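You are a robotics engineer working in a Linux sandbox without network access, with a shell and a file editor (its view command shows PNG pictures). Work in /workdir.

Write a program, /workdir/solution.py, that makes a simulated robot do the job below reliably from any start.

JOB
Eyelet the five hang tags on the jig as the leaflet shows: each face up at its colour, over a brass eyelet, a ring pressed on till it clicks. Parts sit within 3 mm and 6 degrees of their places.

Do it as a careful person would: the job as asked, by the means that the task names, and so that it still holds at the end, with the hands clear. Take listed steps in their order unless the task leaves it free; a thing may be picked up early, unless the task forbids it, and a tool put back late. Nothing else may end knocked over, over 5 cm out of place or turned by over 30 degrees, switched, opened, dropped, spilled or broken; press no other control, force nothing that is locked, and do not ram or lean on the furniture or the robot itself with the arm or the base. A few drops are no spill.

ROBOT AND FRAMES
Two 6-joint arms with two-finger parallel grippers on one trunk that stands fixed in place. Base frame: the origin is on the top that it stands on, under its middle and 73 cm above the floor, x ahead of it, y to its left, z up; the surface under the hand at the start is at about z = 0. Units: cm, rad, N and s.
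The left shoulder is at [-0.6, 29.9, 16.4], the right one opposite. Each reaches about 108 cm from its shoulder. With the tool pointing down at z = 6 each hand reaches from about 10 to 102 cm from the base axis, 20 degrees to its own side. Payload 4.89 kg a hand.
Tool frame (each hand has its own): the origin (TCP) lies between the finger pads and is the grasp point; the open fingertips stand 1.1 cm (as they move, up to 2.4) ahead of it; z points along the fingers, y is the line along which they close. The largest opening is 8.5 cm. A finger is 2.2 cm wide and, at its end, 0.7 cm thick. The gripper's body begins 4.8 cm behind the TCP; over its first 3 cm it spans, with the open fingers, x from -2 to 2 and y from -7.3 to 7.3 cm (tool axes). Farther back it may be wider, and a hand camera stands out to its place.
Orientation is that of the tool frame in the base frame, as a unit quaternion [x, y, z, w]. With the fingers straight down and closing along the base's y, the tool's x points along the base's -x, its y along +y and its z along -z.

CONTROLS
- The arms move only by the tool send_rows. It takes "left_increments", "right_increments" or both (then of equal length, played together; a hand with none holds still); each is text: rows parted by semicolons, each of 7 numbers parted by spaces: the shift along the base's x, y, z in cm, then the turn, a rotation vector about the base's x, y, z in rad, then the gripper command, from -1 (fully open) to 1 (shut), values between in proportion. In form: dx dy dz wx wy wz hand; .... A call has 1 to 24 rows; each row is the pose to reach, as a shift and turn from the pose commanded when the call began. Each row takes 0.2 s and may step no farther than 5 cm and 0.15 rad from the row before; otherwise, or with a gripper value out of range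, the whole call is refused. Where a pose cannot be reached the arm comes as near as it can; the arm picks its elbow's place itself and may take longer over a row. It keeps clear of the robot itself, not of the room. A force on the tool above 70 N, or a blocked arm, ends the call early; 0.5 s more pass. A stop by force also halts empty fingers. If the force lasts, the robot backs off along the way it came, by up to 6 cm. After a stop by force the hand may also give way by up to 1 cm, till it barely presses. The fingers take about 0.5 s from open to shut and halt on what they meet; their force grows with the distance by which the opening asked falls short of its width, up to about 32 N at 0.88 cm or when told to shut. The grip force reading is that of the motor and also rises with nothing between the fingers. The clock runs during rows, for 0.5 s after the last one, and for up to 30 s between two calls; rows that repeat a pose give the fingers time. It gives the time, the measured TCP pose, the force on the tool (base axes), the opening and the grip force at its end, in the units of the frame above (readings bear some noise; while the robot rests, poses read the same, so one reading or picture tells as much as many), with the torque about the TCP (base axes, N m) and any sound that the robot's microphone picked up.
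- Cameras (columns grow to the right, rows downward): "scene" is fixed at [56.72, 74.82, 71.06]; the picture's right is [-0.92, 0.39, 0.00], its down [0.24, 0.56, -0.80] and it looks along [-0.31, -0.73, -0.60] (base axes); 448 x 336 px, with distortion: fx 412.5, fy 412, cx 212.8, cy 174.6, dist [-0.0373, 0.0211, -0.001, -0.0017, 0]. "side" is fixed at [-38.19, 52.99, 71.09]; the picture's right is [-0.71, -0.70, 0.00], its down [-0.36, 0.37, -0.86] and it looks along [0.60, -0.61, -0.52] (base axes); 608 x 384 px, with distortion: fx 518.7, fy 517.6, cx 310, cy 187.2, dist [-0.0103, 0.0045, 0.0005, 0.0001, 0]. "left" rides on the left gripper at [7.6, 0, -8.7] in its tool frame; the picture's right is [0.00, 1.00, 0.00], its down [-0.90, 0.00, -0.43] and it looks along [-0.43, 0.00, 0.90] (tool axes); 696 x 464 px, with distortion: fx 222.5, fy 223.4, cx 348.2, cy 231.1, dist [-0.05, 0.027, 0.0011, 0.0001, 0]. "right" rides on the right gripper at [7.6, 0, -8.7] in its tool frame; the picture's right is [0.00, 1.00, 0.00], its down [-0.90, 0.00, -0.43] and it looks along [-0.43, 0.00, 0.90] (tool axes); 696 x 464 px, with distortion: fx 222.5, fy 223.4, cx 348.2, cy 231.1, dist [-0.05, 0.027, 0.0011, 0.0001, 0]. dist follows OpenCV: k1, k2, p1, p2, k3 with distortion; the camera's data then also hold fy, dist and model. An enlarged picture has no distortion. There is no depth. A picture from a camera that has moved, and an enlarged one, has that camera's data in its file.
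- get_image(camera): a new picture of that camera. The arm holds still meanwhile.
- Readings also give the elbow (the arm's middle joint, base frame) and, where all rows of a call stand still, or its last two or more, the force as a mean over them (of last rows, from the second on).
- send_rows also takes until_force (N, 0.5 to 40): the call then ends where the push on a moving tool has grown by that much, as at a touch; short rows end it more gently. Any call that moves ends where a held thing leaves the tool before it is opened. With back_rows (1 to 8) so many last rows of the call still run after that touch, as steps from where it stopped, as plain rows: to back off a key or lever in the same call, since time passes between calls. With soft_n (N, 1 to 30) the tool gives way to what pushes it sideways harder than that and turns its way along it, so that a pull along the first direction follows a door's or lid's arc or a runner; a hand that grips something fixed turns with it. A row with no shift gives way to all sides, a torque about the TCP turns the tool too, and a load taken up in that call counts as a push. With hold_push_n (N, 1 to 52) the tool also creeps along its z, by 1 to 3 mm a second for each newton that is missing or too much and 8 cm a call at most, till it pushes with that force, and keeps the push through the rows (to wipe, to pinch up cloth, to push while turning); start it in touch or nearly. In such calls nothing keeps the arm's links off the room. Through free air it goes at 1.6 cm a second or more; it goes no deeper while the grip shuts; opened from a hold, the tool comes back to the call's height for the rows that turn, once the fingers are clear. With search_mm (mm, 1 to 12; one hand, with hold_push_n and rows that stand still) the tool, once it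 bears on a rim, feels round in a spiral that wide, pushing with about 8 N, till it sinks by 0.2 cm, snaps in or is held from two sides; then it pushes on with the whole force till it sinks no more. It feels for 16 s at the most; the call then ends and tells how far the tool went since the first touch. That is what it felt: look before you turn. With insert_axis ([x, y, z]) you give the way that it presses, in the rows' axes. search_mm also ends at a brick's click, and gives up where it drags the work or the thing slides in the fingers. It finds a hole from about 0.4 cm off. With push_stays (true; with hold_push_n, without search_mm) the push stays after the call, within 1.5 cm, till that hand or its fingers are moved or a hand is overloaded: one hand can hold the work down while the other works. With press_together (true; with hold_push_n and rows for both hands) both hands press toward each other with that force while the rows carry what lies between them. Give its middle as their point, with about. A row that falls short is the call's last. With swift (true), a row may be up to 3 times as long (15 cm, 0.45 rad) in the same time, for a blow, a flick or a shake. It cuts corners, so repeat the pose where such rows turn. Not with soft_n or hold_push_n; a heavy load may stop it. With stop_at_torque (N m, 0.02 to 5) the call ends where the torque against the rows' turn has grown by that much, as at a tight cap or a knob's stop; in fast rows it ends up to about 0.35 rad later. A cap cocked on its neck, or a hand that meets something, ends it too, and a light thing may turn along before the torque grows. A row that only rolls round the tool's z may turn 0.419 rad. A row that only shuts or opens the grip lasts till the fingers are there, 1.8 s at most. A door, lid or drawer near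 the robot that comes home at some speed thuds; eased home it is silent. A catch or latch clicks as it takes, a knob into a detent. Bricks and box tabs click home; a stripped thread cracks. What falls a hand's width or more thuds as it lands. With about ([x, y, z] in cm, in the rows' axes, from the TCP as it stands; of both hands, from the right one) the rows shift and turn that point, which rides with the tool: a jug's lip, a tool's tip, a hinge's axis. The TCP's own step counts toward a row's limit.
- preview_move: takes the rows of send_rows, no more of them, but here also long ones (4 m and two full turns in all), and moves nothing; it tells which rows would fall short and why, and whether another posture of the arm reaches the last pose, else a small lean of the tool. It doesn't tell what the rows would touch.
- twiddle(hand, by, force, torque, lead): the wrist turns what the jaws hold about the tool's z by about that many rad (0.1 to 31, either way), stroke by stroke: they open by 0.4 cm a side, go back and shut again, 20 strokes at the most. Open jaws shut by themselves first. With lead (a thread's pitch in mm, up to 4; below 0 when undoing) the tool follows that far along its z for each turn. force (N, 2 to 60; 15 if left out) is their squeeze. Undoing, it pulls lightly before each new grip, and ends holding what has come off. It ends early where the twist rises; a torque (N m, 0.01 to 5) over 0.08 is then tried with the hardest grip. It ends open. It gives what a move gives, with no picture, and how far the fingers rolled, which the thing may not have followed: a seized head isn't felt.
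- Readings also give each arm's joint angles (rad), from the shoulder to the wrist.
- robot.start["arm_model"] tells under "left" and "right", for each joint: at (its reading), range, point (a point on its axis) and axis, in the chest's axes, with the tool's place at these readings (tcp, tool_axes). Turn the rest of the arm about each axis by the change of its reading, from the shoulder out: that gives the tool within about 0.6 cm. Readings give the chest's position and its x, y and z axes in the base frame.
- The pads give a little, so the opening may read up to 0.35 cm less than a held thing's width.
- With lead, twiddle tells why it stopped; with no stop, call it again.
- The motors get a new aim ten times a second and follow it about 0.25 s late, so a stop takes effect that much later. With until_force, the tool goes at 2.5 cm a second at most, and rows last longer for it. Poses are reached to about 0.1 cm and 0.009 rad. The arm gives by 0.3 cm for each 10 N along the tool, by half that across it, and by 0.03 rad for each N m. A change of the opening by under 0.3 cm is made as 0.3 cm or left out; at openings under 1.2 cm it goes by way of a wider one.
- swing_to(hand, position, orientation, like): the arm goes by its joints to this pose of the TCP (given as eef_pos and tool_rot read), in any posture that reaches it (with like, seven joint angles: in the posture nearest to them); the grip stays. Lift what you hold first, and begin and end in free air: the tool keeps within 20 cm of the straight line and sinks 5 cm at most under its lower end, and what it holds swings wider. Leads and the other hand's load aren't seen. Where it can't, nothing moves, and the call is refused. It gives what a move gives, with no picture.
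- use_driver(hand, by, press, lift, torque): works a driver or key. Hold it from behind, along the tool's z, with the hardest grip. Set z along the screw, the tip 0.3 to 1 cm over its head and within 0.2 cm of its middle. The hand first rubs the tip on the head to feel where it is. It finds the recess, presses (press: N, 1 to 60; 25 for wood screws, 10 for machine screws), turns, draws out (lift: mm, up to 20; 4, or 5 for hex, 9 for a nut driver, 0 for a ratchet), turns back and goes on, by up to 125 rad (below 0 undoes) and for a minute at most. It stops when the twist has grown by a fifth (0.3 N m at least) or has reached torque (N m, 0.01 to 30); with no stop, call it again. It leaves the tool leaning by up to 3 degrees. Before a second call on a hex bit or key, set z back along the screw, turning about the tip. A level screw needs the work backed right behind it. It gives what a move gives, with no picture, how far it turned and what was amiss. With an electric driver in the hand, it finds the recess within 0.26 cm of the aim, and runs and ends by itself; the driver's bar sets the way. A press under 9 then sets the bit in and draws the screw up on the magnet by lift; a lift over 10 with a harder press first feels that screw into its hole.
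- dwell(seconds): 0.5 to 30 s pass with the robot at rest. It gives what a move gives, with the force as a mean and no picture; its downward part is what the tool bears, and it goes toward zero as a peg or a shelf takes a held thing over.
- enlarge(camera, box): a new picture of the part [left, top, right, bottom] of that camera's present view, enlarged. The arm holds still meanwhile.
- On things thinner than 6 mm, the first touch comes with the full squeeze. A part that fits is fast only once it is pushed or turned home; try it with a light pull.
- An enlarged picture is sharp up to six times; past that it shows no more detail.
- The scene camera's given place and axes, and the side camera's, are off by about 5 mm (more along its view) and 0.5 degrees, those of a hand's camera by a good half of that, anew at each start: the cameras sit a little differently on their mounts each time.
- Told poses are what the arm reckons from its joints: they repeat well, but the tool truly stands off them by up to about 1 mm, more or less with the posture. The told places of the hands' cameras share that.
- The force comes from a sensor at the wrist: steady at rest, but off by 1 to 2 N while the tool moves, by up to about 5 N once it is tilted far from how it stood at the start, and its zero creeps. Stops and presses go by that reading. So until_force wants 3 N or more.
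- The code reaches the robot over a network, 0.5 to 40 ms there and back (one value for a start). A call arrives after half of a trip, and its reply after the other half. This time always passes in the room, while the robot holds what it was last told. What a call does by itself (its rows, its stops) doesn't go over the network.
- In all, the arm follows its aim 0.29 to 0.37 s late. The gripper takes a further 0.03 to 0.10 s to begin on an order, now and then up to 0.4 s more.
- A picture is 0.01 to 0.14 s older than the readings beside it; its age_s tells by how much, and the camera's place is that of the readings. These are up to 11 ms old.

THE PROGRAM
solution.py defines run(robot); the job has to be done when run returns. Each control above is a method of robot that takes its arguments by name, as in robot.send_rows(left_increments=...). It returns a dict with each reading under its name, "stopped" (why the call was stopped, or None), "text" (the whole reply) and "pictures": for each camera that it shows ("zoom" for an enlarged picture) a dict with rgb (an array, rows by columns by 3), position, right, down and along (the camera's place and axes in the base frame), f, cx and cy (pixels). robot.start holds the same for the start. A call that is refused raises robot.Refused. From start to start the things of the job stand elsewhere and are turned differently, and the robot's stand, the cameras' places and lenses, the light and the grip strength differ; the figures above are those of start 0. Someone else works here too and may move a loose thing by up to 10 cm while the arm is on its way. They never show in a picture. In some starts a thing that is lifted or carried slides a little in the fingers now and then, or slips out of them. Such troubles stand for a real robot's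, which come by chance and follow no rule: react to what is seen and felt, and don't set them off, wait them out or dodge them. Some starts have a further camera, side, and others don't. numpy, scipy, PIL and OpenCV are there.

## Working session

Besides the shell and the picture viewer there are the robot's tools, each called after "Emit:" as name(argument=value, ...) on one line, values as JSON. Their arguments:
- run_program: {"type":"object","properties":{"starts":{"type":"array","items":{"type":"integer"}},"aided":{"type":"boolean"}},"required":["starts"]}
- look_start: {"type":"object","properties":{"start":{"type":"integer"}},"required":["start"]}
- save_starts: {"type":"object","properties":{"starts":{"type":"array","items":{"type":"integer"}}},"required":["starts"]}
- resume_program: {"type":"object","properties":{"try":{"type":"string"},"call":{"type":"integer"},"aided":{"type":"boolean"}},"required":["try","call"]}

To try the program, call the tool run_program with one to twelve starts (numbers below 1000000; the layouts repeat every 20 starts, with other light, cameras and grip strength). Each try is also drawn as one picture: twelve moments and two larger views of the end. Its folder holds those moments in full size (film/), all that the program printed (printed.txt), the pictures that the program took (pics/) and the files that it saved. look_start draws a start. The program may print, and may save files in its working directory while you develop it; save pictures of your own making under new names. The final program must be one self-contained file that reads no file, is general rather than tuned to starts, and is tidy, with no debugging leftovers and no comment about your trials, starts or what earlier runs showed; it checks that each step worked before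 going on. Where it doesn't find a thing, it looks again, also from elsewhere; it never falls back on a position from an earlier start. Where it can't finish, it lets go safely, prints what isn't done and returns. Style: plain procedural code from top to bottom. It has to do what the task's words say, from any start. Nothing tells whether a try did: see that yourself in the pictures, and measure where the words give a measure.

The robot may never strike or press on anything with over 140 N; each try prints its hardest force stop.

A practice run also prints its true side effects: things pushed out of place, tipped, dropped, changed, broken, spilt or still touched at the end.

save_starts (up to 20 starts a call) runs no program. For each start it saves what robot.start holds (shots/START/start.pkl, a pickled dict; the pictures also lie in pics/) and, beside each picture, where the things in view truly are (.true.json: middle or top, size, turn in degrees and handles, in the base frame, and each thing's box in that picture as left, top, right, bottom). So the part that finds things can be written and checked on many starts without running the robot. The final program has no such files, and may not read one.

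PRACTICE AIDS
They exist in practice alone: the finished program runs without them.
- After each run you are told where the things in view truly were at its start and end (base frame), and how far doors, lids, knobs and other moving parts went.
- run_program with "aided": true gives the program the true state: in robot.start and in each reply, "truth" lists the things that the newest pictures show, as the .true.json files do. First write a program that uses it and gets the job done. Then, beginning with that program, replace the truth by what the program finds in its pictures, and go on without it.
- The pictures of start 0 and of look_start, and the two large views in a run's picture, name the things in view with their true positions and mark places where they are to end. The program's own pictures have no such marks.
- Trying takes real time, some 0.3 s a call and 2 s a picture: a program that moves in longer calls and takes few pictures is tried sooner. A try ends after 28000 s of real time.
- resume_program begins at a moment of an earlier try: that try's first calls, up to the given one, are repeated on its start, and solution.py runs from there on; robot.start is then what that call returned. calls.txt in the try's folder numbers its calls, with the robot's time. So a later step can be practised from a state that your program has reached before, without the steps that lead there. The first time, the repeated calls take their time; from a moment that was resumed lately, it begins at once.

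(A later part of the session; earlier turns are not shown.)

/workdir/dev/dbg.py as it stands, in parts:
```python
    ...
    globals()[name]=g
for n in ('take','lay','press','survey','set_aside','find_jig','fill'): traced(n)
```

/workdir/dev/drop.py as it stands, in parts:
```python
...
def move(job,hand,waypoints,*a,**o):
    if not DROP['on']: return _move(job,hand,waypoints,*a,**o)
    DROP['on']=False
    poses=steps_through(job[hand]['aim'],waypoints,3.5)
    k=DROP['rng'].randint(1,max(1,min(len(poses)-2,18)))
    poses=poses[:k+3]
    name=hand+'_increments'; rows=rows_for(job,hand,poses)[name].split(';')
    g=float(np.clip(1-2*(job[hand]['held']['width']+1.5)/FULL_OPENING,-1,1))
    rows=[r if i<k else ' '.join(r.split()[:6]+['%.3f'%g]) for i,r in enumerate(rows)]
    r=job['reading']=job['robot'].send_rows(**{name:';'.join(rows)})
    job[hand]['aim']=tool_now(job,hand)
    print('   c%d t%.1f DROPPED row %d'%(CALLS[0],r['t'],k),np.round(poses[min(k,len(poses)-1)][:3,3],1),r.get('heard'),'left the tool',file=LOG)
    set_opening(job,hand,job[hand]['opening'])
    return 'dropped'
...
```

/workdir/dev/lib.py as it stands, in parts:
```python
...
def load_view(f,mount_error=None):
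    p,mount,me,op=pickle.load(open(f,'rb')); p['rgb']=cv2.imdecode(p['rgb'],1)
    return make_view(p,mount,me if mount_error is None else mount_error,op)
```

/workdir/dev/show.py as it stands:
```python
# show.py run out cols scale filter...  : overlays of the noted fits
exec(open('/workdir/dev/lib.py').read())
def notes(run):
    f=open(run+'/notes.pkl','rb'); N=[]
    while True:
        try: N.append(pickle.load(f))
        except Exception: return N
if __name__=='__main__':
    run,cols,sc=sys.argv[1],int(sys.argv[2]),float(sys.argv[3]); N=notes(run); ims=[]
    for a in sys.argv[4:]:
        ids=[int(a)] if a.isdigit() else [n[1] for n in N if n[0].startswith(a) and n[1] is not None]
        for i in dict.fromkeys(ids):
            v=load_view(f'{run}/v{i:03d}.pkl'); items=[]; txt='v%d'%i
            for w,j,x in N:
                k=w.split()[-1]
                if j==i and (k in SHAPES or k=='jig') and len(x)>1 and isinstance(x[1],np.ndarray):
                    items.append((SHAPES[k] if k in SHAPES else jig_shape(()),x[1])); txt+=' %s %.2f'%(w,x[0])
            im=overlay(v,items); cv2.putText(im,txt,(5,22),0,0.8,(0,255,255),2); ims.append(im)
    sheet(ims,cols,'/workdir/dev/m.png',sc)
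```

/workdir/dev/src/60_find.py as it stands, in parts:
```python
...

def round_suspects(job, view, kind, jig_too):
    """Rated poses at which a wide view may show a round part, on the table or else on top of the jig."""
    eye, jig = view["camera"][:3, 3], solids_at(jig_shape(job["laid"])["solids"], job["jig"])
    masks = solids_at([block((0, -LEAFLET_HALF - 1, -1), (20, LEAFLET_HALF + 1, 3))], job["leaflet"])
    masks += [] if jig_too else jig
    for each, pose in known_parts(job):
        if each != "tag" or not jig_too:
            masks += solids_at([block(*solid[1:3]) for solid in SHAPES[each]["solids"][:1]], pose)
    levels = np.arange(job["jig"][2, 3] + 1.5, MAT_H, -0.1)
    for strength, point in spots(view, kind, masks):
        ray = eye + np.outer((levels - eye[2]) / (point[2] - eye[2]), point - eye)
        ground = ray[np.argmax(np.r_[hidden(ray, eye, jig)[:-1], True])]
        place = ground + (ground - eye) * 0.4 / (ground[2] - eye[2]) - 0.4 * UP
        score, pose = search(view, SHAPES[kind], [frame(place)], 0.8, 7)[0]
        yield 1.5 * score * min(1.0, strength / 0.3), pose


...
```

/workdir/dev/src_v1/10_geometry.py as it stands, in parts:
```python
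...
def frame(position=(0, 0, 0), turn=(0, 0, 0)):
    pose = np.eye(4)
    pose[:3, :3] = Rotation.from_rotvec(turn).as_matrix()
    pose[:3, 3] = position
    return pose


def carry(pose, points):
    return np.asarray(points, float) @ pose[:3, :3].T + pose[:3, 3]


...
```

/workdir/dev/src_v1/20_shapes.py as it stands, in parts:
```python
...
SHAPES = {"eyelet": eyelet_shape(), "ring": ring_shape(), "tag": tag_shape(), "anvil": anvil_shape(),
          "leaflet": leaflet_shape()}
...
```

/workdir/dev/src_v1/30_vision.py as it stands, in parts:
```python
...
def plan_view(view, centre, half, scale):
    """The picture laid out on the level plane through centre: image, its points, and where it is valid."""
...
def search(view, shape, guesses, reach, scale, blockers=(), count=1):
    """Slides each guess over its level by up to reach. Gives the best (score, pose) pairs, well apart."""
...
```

Emit:
run_program(starts=[6])

```text
start 6: the program ran to its end; ended at 1073 s after 910 calls; force stops 0; side effects: none; picture: runs/014_start6/film.png
truly, at the start (base frame, cm): eyelet jig middle [24.6, -1.0, 2.3], turned -90.0 degrees; brass eyelet middle [15.4, -22.5, 1.1], turned 86.0 degrees; red hang tag middle [23.8, 28.2, 1.6], turned -87.0 degrees; brass eyelet middle [3.7, -22.2, 0.6], turned 167.0 degrees; yellow hang tag middle [36.8, 21.0, 1.6], turned -92.0 degrees; brass eyelet middle [16.3, -34.6, 1.2], turned 119.0 degrees; green hang tag middle [23.8, 35.4, 1.6], turned -88.0 degrees; brass eyelet middle [26.3, -22.5, 1.2], turned -90.0 degrees; blue hang tag middle [23.8, 21.0, 1.6], turned -93.0 degrees; brass eyelet middle [26.3, -28.0, 1.2], turned -90.0 degrees; white hang tag middle [36.8, 28.2, 1.6], turned -89.0 degrees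; black snap ring middle [32.3, -22.5, 1.1], turned -90.0 degrees; black snap ring middle [31.4, -28.8, 1.1], turned -73.0 degrees; black snap ring middle [31.8, -37.6, 1.1], turned -10.0 degrees; black snap ring middle [40.4, -20.5, 1.1], turned -123.0 degrees; black snap ring middle [38.1, -31.6, 1.1], turned 170.0 degrees
truly, at the end (base frame, cm): eyelet jig middle [24.6, -1.0, 2.3], turned -90.0 degrees; brass eyelet middle [28.4, 5.4, 3.6], turned 135.0 degrees; red hang tag middle [28.6, 17.6, 1.2], turned -90.0 degrees; brass eyelet middle [28.4, -1.0, 3.6], turned 146.0 degrees; yellow hang tag middle [25.0, 5.3, 3.3], turned -90.0 degrees; brass eyelet middle [28.4, 11.8, 3.6], turned -174.0 degrees; green hang tag middle [25.1, -1.0, 3.3], turned -90.0 degrees; brass eyelet middle [28.4, -7.4, 3.6], turned -65.0 degrees; blue hang tag middle [25.0, -7.4, 3.3], turned -90.0 degrees; brass eyelet middle [28.4, -13.8, 3.6], turned -148.0 degrees; white hang tag middle [25.0, -13.8, 3.3], turned -90.0 degrees; black snap ring middle [28.4, -7.4, 3.9], turned -57.0 degrees; black snap ring middle [31.4, -28.8, 1.1], turned -73.0 degrees; black snap ring middle [28.4, 5.4, 3.9], turned 55.0 degrees; black snap ring middle [28.4, -13.8, 3.9], turned -116.0 degrees; black snap ring middle [28.4, -1.0, 3.9], turned -171.0 degrees
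Not done at station 1: tag not laid, ring not laid, ring not pressed home
```

```bash
cd /workdir; cat > dev/story.py <<'E'
# story.py RUN [fill prefix...] : condensed account of the recovery steps
import sys,re
L=open('/workdir/runs/%s/log.txt'%sys.argv[1]).read().split('\n'); want=sys.argv[2:]; on=False
def pz(l):
    m=re.search(r'<\[([^\]]*)\] \[([^\]]*)\]>',l)
    if not m: return ''
    import numpy as np
    from scipy.spatial.transform import Rotation as R
    p=[float(x) for x in m.group(1).split()]; r=R.from_rotvec([float(x) for x in m.group(2).split()]).as_matrix()
    return '(%.1f %.1f %.2f t%.2f)'%(*p,np.arccos(np.clip(r[2,2],-1,1)))
out=[]
for l in L:
    if l.startswith('> fill'):
        on=not want or any(l[7:].replace(' ','').startswith(w) or l[9:].startswith(w) for w in want)
        if on: out.append('\n'+l[7:]+':')
        continue
    if not on: continue
    w=l.split()
    if not w: continue
    if 'DROPPED' in l: out.append('DROP'+l[l.index('['):l.index(']')+1].replace('  ',' '))
    elif 'left the tool' in l: out.append('SLIP@'+w[0])
    elif w[0] in('eyelet','ring','tag'): out.append('%s=%s%s'%(w[1],w[2][1:4],pz(l) if float(w[2])>0.5 else ''))
    elif w[0]=='suspects': out.append('[look %s]'%w[1])
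    elif w[0]=='<' and w[1] in('take','lay','press'): out.append('%s:%s@%s'%(w[1],w[2][0],w[-1]))
    elif w[0]=='>' and w[1]=='set_aside': out.append('ASIDE')
    elif w[0] in('grip','seated','seat') and float(w[3])<0.6: out.append('%s!%s=%s'%(w[0],w[2],w[3][1:4]))
    elif w[0] in('thread','felt') and abs(float(w[2]))>0.25: out.append('%s!%s'%(w[0],w[2]))
print(' '.join(out))
E
python3 dev/story.py 014_start6 | cut -c1-900
```

```text
0 eyelet: v031=.81(16.2 -34.7 0.71 t0.00) take:r@c128 DROP[33.8 -9. 10.5] lay:F@c131 [look v032] v033=.80(32.8 -11.9 0.53 t0.00) v034=.80(32.8 -11.8 0.66 t0.00) take:r@c144 lay:T@c155 
1 eyelet: v039=.82(15.8 -22.5 0.53 t0.54) take:r@c165 DROP[22.9 -4.4 10.5] lay:F@c168 [look v040] v041=.34 v042=.43 v043=.72(25.8 -8.2 3.34 t2.09) v044=.58(25.8 -8.2 3.36 t2.11) take:r@c183 ASIDE [look v045] v046=.83(18.2 -22.2 0.34 t0.00) v047=.71(18.2 -22.1 0.66 t0.00) take:r@c203 lay:T@c214 
2 eyelet: v052=.71(3.6 -22.3 0.13 t0.00) take:r@c227 DROP[11.3 -8.7 10.3] lay:F@c230 [look v053] v054=.79(9.2 -11.8 -0.30 t0.00) v055=.75(9.2 -11.7 0.11 t0.00) take:r@c243 lay:T@c254 
3 eyelet: v060=.78(26.3 -22.5 0.64 t0.00) take:N@c264 v061=.73(26.3 -28.0 0.65 t0.00) take:r@c273 DROP[ 27.9 -13.7 10.4] lay:F@c276 [look v062] v063=.83(20.2 -30.3 0.71 t0.00) v064=.79(20.2 -30.3 0.75 t0.00) take:r@c293 lay:T@c304 
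4 eyelet: v069=.16 take:N@c308 [look v070] v071=.80(28.0 -16.9 2.23 t0.00) v072=.85(28.0 -16.9 2.24 t0.00) take:r@c321 DROP[ 28.3 -15.5 10.5] lay:F@c324 [look v073] v074=.20 v075=.19 v076=.80(28.2 -15.8 2.76 t0.45) v077=.74(28.2 -15.7 2.58 t0.43) take:r@c339 lay:T@c350 
0 tag: v082=.91(27.2 28.4 1.54 t0.01) take:l@c361 DROP[30.8 9.5 10.1] lay:F@c364 [look v083] v084=.67(32.1 17.5 1.22 t0.31) v085=.42 v086=.53(31.6 25.7 3.86 t0.01) v087=.52(29.6 5.3 0.10 t0.72) v088=.53(29.4 5.2 0.56 t0.66) v089=.53(28.6 5.9 4.08 t0.47) v090=.52(37.5 19.4 3.84 t0.15) v091=.56(29.2 20.5 1.97 t0.07) [look v092] v093=.58(19.9 13.7 1.87 t0.36) v094=.60(20.8 -3.1 3.63 t0.42) v095=.60(20.5 4.4 4.01 t0.06) v096=.57(20.2 0.1 3.61 t0.03) v097=.51(30.6 19.0 3.33 t0.10) v098=.47 v099=.58(28.6 20.8 1.49 t0.05) v100=.52(48.7 9.0 3.10 t0.25) [look v101] v102=.76(32.1 17.5 1.25 t0.26) take:N@c391 take:N@c391 take:N@c391 [look v103] v104=.53(23.0 20.9 3.65 t0.11) v105=.49 v106=.63(38.5 27.1 4.02 t0.22) v107=.60(27.1 17.1 2.68 t0.85) v108=.61(27.4 17.1 -0.36 t0.75) v109=.56(28.7 16.9 1.59 t0.69) v110=.45 v111=.45 [look v112] v113=.51(23.8 20.3 3.30 t0.19) v114=.60(21.0 12.9 3.69 t0.40) v
1 tag: v178=.97(40.2 20.9 1.53 t0.01) take:l@c500 DROP[38.5 17.9 9.6] lay:F@c503 [look v179] v180=.95(40.3 20.8 1.51 t0.01) v181=.97(40.3 20.8 1.54 t0.01) take:l@c516 lay:T@c527 
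2 tag: v186=.51(24.0 36.6 2.68 t0.26) take:N@c531 [look v187] v188=.47 v189=.58(27.4 17.2 0.87 t0.58) v190=.57(19.9 7.3 -0.01 t0.65) v191=.63(28.4 21.0 0.66 t0.09) v192=.52(20.8 16.6 4.70 t0.68) v193=.53(28.9 11.7 2.62 t0.48) v194=.40 v195=.46 [look v196] v197=.58(20.5 36.8 0.09 t0.22) v198=.48 [look v199] v200=.76(28.5 2.6 0.53 t0.10) v201=.69(26.1 16.2 0.06 t0.35) v202=.57(21.9 16.3 1.55 t0.71) v203=.50(28.8 11.3 2.10 t0.33) v204=.44 v205=.54(30.3 5.4 3.14 t0.01) v206=.43 [look v207] v208=.52(8.9 82.7 0.59 t0.47) v209=.37 v210=.28 [look v211] v212=.62(32.5 28.2 1.71 t0.04) v213=.62(32.4 29.1 3.64 t0.18) v214=.45 v215=.52(41.3 28.9 2.24 t0.39) v216=.70(66.0 30.7 3.93 t0.41) v217=.87(27.2 35.5 1.51 t0.01) take:l@c582 DROP[29.7 30.  9.6] lay:F@c585 [look v218] v219=.95(29.3 32.8 1.20 t0.25) v220=.92(29.2 32.8 1.13 t0.26) SLIP@c597 take:N@c599 v221=.85(29.2 32.2 1.17 t0.23) take:N@c612 v22
3 tag: v227=.93(27.2 20.8 1.52 t0.01) take:l@c647 DROP[27.1 17.7 9.6] lay:F@c650 [look v228] v229=.91(27.3 20.7 1.56 t0.03) v230=.92(27.3 20.7 1.52 t0.01) take:l@c663 lay:T@c674 
4 tag: take:N@c678 v235=.97(40.2 28.2 1.56 t0.01) take:l@c687 DROP[38.6 11.8 9.7] lay:F@c690 [look v236] v237=.92(40.6 15.0 0.72 t0.12) v238=.97(40.5 15.0 0.83 t0.13) take:l@c703 lay:T@c714 
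1 ring: v243=.73(31.8 -37.6 0.60 t0.00) take:r@c726 DROP[ 34.2 -33.6  9.7] lay:F@c729 [look v244] v245=.76(32.6 -36.4 0.71 t0.00) v246=.74(32.7 -36.4 0.60 t0.00) take:r@c742 lay:T@c753 press:T@c765 
2 ring: v252=.69(38.1 -31.6 0.61 t0.00) take:r@c774 DROP[ 38. -21.  10.1] lay:F@c777 [look v253] v254=.73(38.2 -22.8 0.59 t0.00) v255=.74(38.2 -22.7 0.62 t0.00) take:r@c790 lay:T@c801 press:T@c813 
3 ring: v261=.67(32.3 -22.5 0.63 t0.00) take:r@c822 DROP[ 31.8 -17.4 10.1] lay:F@c825 [look v262] v263=.76(32.4 -21.1 0.64 t0.00) v264=.70(32.4 -21.1 0.59 t0.00) take:r@c838 lay:T@c849 press:T@c860 
4 ring: v270=.73(40.4 -20.5 0.61 t0.00) take:r@c869 DROP[ 33.4 -15.9 10.5] lay:F@c872 [look v271] v272=.84(36.4 -17.7 0.55 t0.00) v273=.73(36.3 -17.6 0.62 t0.00) take:r@c885 lay:T@c896 press:T@c908
```

```bash
cd /workdir; python3 dev/show.py runs/014_start6 3 0.62 83 84 102 186 187 200 216 220 221; awk '/> fill 2 tag/{f=1} f' runs/014_start6/log.txt | awk '/v220/{f=1} f' | cut -c1-150 | head -32
```

```text
tag v220 0.923 <[29.24 32.82  1.13] [0.259 0.006 0.031]>
   c594 t677.5 l n2 [28.25 32.63  5.65] err [-0.01  0.    0.  ] F [0.1, -0.3, 0.4] w 5.23 0.0   
   c595 t679.0 l n3 [28.25 32.63  4.15] err [-0.01  0.    0.05] F [0.4, -0.6, 0.4] w 5.23 0.1 {'until_force': 6.0}  
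   c596 t681.5 l n12 [28.25 32.63  2.65] err [-0.02 -0.01  0.38] F [0.3, -1.4, 1.1] w 5.23 0.2 {'until_force': 4.0} stopped in row 10 (left hand): the
   c597 t683.9 l n3 [28.23 32.62  3.03] err [ 0.12 -0.05  0.52] F [0.4, 0.1, 5.2] w 2.93 0.0  stopped in row 3 (left hand): the held thing left the to
   c598 t685.7 l n3 [28.35 32.57  3.55] err [0. 0. 0.] F [0.3, 0.1, 0.5] w 4.99 0.1   
   c599 t687.4 l n5 [28.35 32.57  8.55] err [-0.07  0.   -0.1 ] F [0.8, 0.3, 0.1] w 4.99 0.1   
< take None c599
> take <[29.24 32.82  1.13] [0.259 0.006 0.031]> <[28.42 -1.02  3.23] [-0.002 -0.001 -0.003]>
   c601 t691.1 l n15 [38. 33. 48.] err [-0.01  0.01 -0.03] F [0.4, -0.2, 0.4] w 4.99 0.0   
   c604 t695.5 r n18 [46.21 -2.44 27.83] err [ 0.04  0.03 -0.01] F [0.6, -0.7, 0.7] w 6.19 0.1   
   c605 t700.0 r n19 [28.25 32.63  7.64] err [-0.05  0.01  0.05] F [0.1, -0.3, -0.1] w 6.19 0.0   
tag v221 0.859 <[29.17 32.22  1.17] [ 0.227 -0.004  0.007]>
   c607 t701.1 r n2 [28.16 32.1   5.68] err [-0.05  0.05 -0.  ] F [0.3, -0.3, 0.5] w 5.21 0.0   
   c608 t702.5 r n3 [28.16 32.1   4.18] err [-0.    0.01 -0.05] F [-0.1, -0.5, -0.4] w 5.21 0.0 {'until_force': 6.0}  
   c609 t705.1 r n11 [28.16 32.1   2.68] err [0.01 0.02 0.34] F [0.4, -0.4, 0.9] w 5.21 0.1 {'until_force': 4.0} stopped in row 10 (right hand): the f
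   c610 t706.8 r n3 [28.17 32.12  3.02] err [0.01 0.11 0.49] F [-1.5, -0.6, 10.1] w 3.12 7.9   
   c611 t708.7 r n3 [28.18 32.23  3.51] err [ 0.   -0.02  0.  ] F [0.1, -0.6, -0.2] w 4.99 0.1   
   c612 t710.4 r n5 [28.18 32.22  8.51] err [-0.03 -0.13 -0.51] F [0.5, -0.3, -0.4] w 4.99 0.1   
< take None c612
> take <[29.17 32.22  1.17] [ 0.227 -0.004  0.007]> <[28.42 -1.02  3.23] [-0.002 -0.001 -0.003]>
   c614 t714.6 r n18 [45.76 -2.57 27.89] err [ 0.01 -0.05  0.1 ] F [0.5, -0.1, 0.2] w 4.99 0.0   
   c615 t719.1 r n19 [ 38. -33.  48.] err [0.02 0.03 0.03] F [0.1, -0.6, 0.2] w 4.99 0.2   
   c618 t723.0 l n15 [28.16 32.06  7.71] err [-0.02  0.03 -0.  ] F [0.4, 0.3, 0.3] w 6.19 0.0   
tag v222 0.913 <[29.26 31.8   0.58] [ 0.001  0.004 -0.017]>
< take None c619
> take <[29.26 31.8   0.58] [ 0.001  0.004 -0.017]> <[28.42 -1.02  3.23] [-0.002 -0.001 -0.003]>
   c622 t725.4 l n8 [28.74 31.81  7.59] err [-0.   -0.04 -0.  ] F [-0.2, 1.6, 0.7] w 6.19 0.1   
tag v223 0.892 <[29.27 31.78  0.66] [-0.003 -0.005 -0.017]>
   c624 t726.5 l n2 [28.73 31.8   5.68] err [ 0.04 -0.03  0.  ] F [0.3, 1.3, 0.9] w 5.21 0.1   
   c625 t728.0 l n3 [28.73 31.8   4.18] err [-0.03  0.   -0.01] F [0.0, 1.1, 0.0] w 5.21 0.0 {'until_force': 6.0}  
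   c626 t730.6 l n11 [28.73 31.8   2.68] err [ 0.02 -0.01  0.25] F [-0.6, 0.2, 0.6] w 5.21 0.0 {'until_force': 4.0} stopped in row 11 (left hand): the
```

View /workdir/dev/m.png

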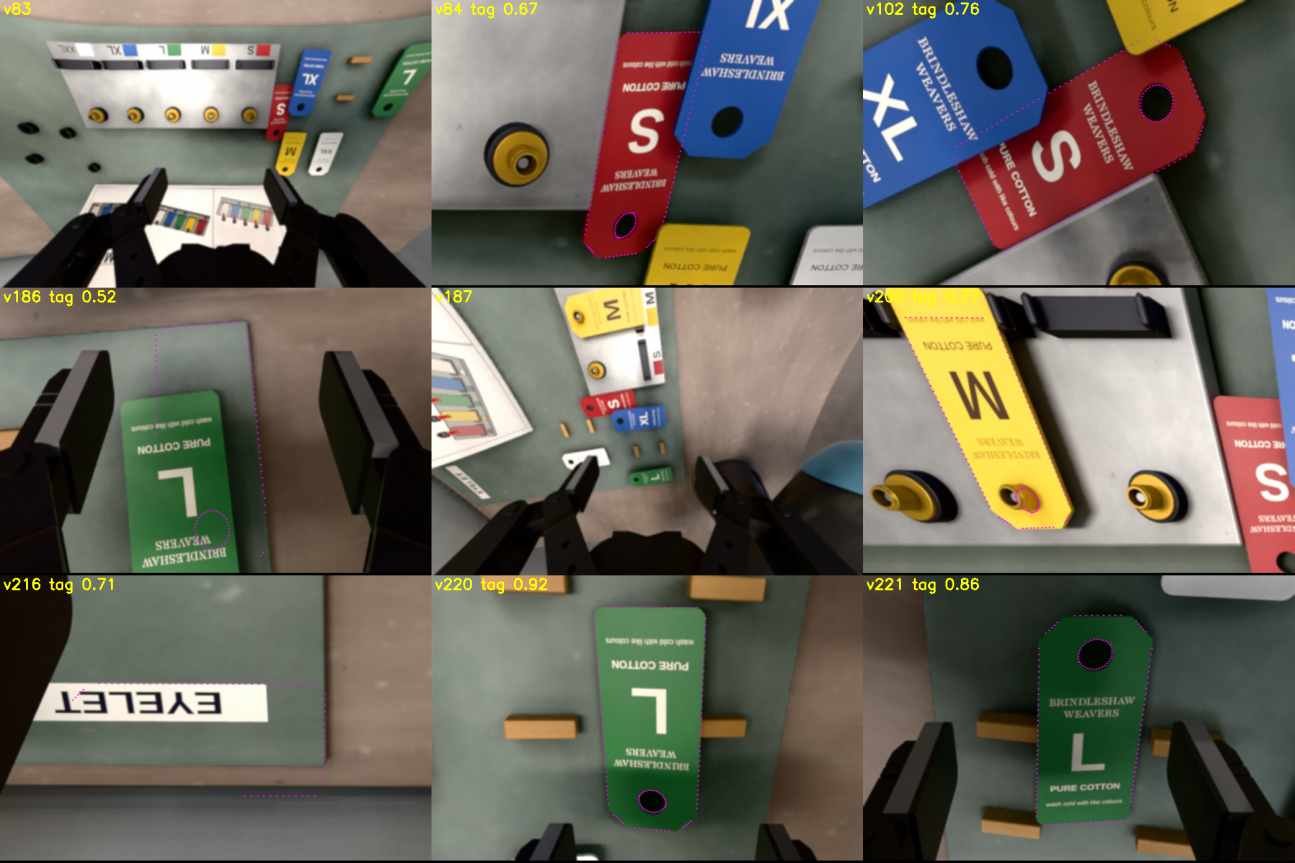

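```bash
cd /workdir; grep -nE '^(tag|suspects v0[01]. tag)' runs/014_start6/log.txt | head -12 | cut -c1-420; grep -E '^suspects v(187|083|196)' runs/014_start6/log.txt | cut -c1-520; grep -A3 '^> fill 2 tag' runs/014_start6/log.txt | cut -c1-150
cat > dev/t6.py <<'E'
exec(open('/workdir/dev/show.py').read().split("if __name__")[0])
v=load_view('/workdir/runs/012_start3/v085.pkl')
im,pts,valid=plan_view(v,np.array([36,33,1.5]),16*20,20)
im=np.clip(im,0,255).astype(np.uint8)[:,:,::-1].copy()
for (x,y,a) in ((28.8,33.2,3),(41.8,26.0,-2),(28.8,40.4,2),(28.8,26,-3),(41.8,33.2,1)):
    P=carry(frame((x,y,0),(0,0,np.radians(a)))@frame((3.4,0,0)),SHAPES['tag']['rims'][:,:3])
    for p in P: cv2.circle(im,(int((p[0]-36)*20+320),int((p[1]-33)*20+320)),1,(255,0,255),-1)
cv2.imwrite('/workdir/dev/m.png',im)
E
python3 dev/t6.py
```

```text
46:suspects v011 tag [[0.950 [27.2   20.802  1.453]] [0.940 [40.109 20.907  1.776]] [0.940 [27.232 28.351  1.628]] [0.940 [40.088 28.223  1.853]] [0.940 [27.225 35.513  1.495]] [0.720 [20.438 28.027  1.558]] [0.720 [20.418 21.179  1.53 ]] [0.670 [33.279 21.144  1.713]] [0.650 [33.295 28.107  1.876]] [0.620 [23.393 28.175  1.973]] [0.560 [22.844 21.212  2.087]] [0.510 [28.182 21.457  1.377]] [0.500 [28.781  4.549  1.7
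47:tag v012 0.965 <[27.2  20.8   1.53] [ 0.007  0.    -0.056]>
48:tag v013 0.934 <[40.19 20.84  1.52] [ 0.     0.002 -0.038]>
49:tag v014 0.973 <[27.23 28.36  1.7 ] [-0.001 -0.02   0.05 ]>
50:tag v015 0.944 <[40.18 28.21  1.62] [-0.     0.019  0.015]>
51:tag v016 0.927 <[27.24 35.52  1.48] [-0.022  0.002  0.033]>
414:tag v082 0.913 <[27.21 28.35  1.54] [-0.     0.006  0.05 ]>
428:tag v084 0.675 <[32.06 17.52  1.22] [-0.308  0.007 -0.003]>
429:tag v085 0.421 <[29.55 18.78  3.81] [ 0.244 -0.061 -0.086]>
430:tag v086 0.537 <[31.64 25.69  3.86] [-0.012  0.015 -3.12 ]>
431:tag v087 0.525 <[29.6   5.27  0.1 ] [ 0.683 -0.412 -1.503]>
432:tag v088 0.535 <[29.42  5.24  0.56] [-0.516 -0.519  1.505]>
suspects v083 tag [[0.980 [40.227 28.183  1.565]] [0.960 [40.198 20.833  1.564]] [0.960 [27.241 20.782  1.587]] [0.870 [39.493 19.342  3.94 ]] [0.850 [38.773 19.61   3.568]] [0.850 [38.687 26.311  3.615]] [0.830 [32.011 17.454  1.349]] [0.800 [26.776 19.579  3.581]] [0.740 [39.527 26.253  3.705]] [0.710 [33.364 28.033  1.62 ]] [0.710 [20.478 21.233  1.491]] [0.700 [32.018 26.139  3.684]] [0.680 [33.348 21.028  1.644]] [0.670 [22.857 19.735  3.748]] [0.650 [20.225 20.124  3.272]] [0.650 [30.544 25.802  4.02 ]] [0.63
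suspects v187 tag [[0.950 [40.179 28.121  1.593]] [0.950 [27.22  20.768  1.531]] [0.920 [27.235 35.501  1.514]] [0.900 [28.461  5.293  3.043]] [0.880 [38.734 27.027  3.299]] [0.850 [26.698 20.22   3.131]] [0.840 [32.029 17.474  1.145]] [0.820 [26.571 33.474  3.584]] [0.740 [20.443 35.323  1.621]] [0.740 [20.434 21.134  1.586]] [0.720 [20.535 20.472  3.391]] [0.710 [19.721 33.286  3.745]] [0.690 [22.66  20.179  3.905]] [0.680 [27.959 17.49   1.683]] [0.670 [25.283 17.377  1.27 ]] [0.650 [19.902 15.019  0.426]] [0.64
suspects v196 tag [[0.750 [27.184 35.423  1.392]] [0.600 [27.087 36.185  3.551]] [0.490 [27.768 37.47   1.238]] [0.480 [27.874 37.938  3.568]] [0.480 [28.163 36.169  1.448]] [0.450 [ 4.743 69.154  3.826]] [0.420 [ 4.379 65.54   3.617]] [0.420 [ 3.49  70.699  3.78 ]] [0.410 [ 6.541 68.441  3.776]] [0.410 [ 4.725 70.771  1.57 ]] [0.390 [ 6.61  48.358  1.592]] [0.390 [ 5.485 69.972  3.692]] [0.380 [25.143 36.413  1.468]] [0.370 [10.097 46.73   1.584]] [0.360 [ 8.556 48.196  3.648]] [0.350 [ 9.922 48.479  1.412]] [0.35
> fill 2 tag
> take <[17.39 37.37  2.55] [ 0.49  -0.045  3.02 ]> <[28.42 -1.02  3.23] [-0.002 -0.001 -0.003]>
   c530 t605.0 l n15 [19.15 37.21  9.06] err [-0.   -0.02 -0.05] F [0.2, 0.9, 0.8] w 6.19 0.0   
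tag v186 0.517 <[24.03 36.63  2.68] [ 0.037 -0.258 -0.014]>
```

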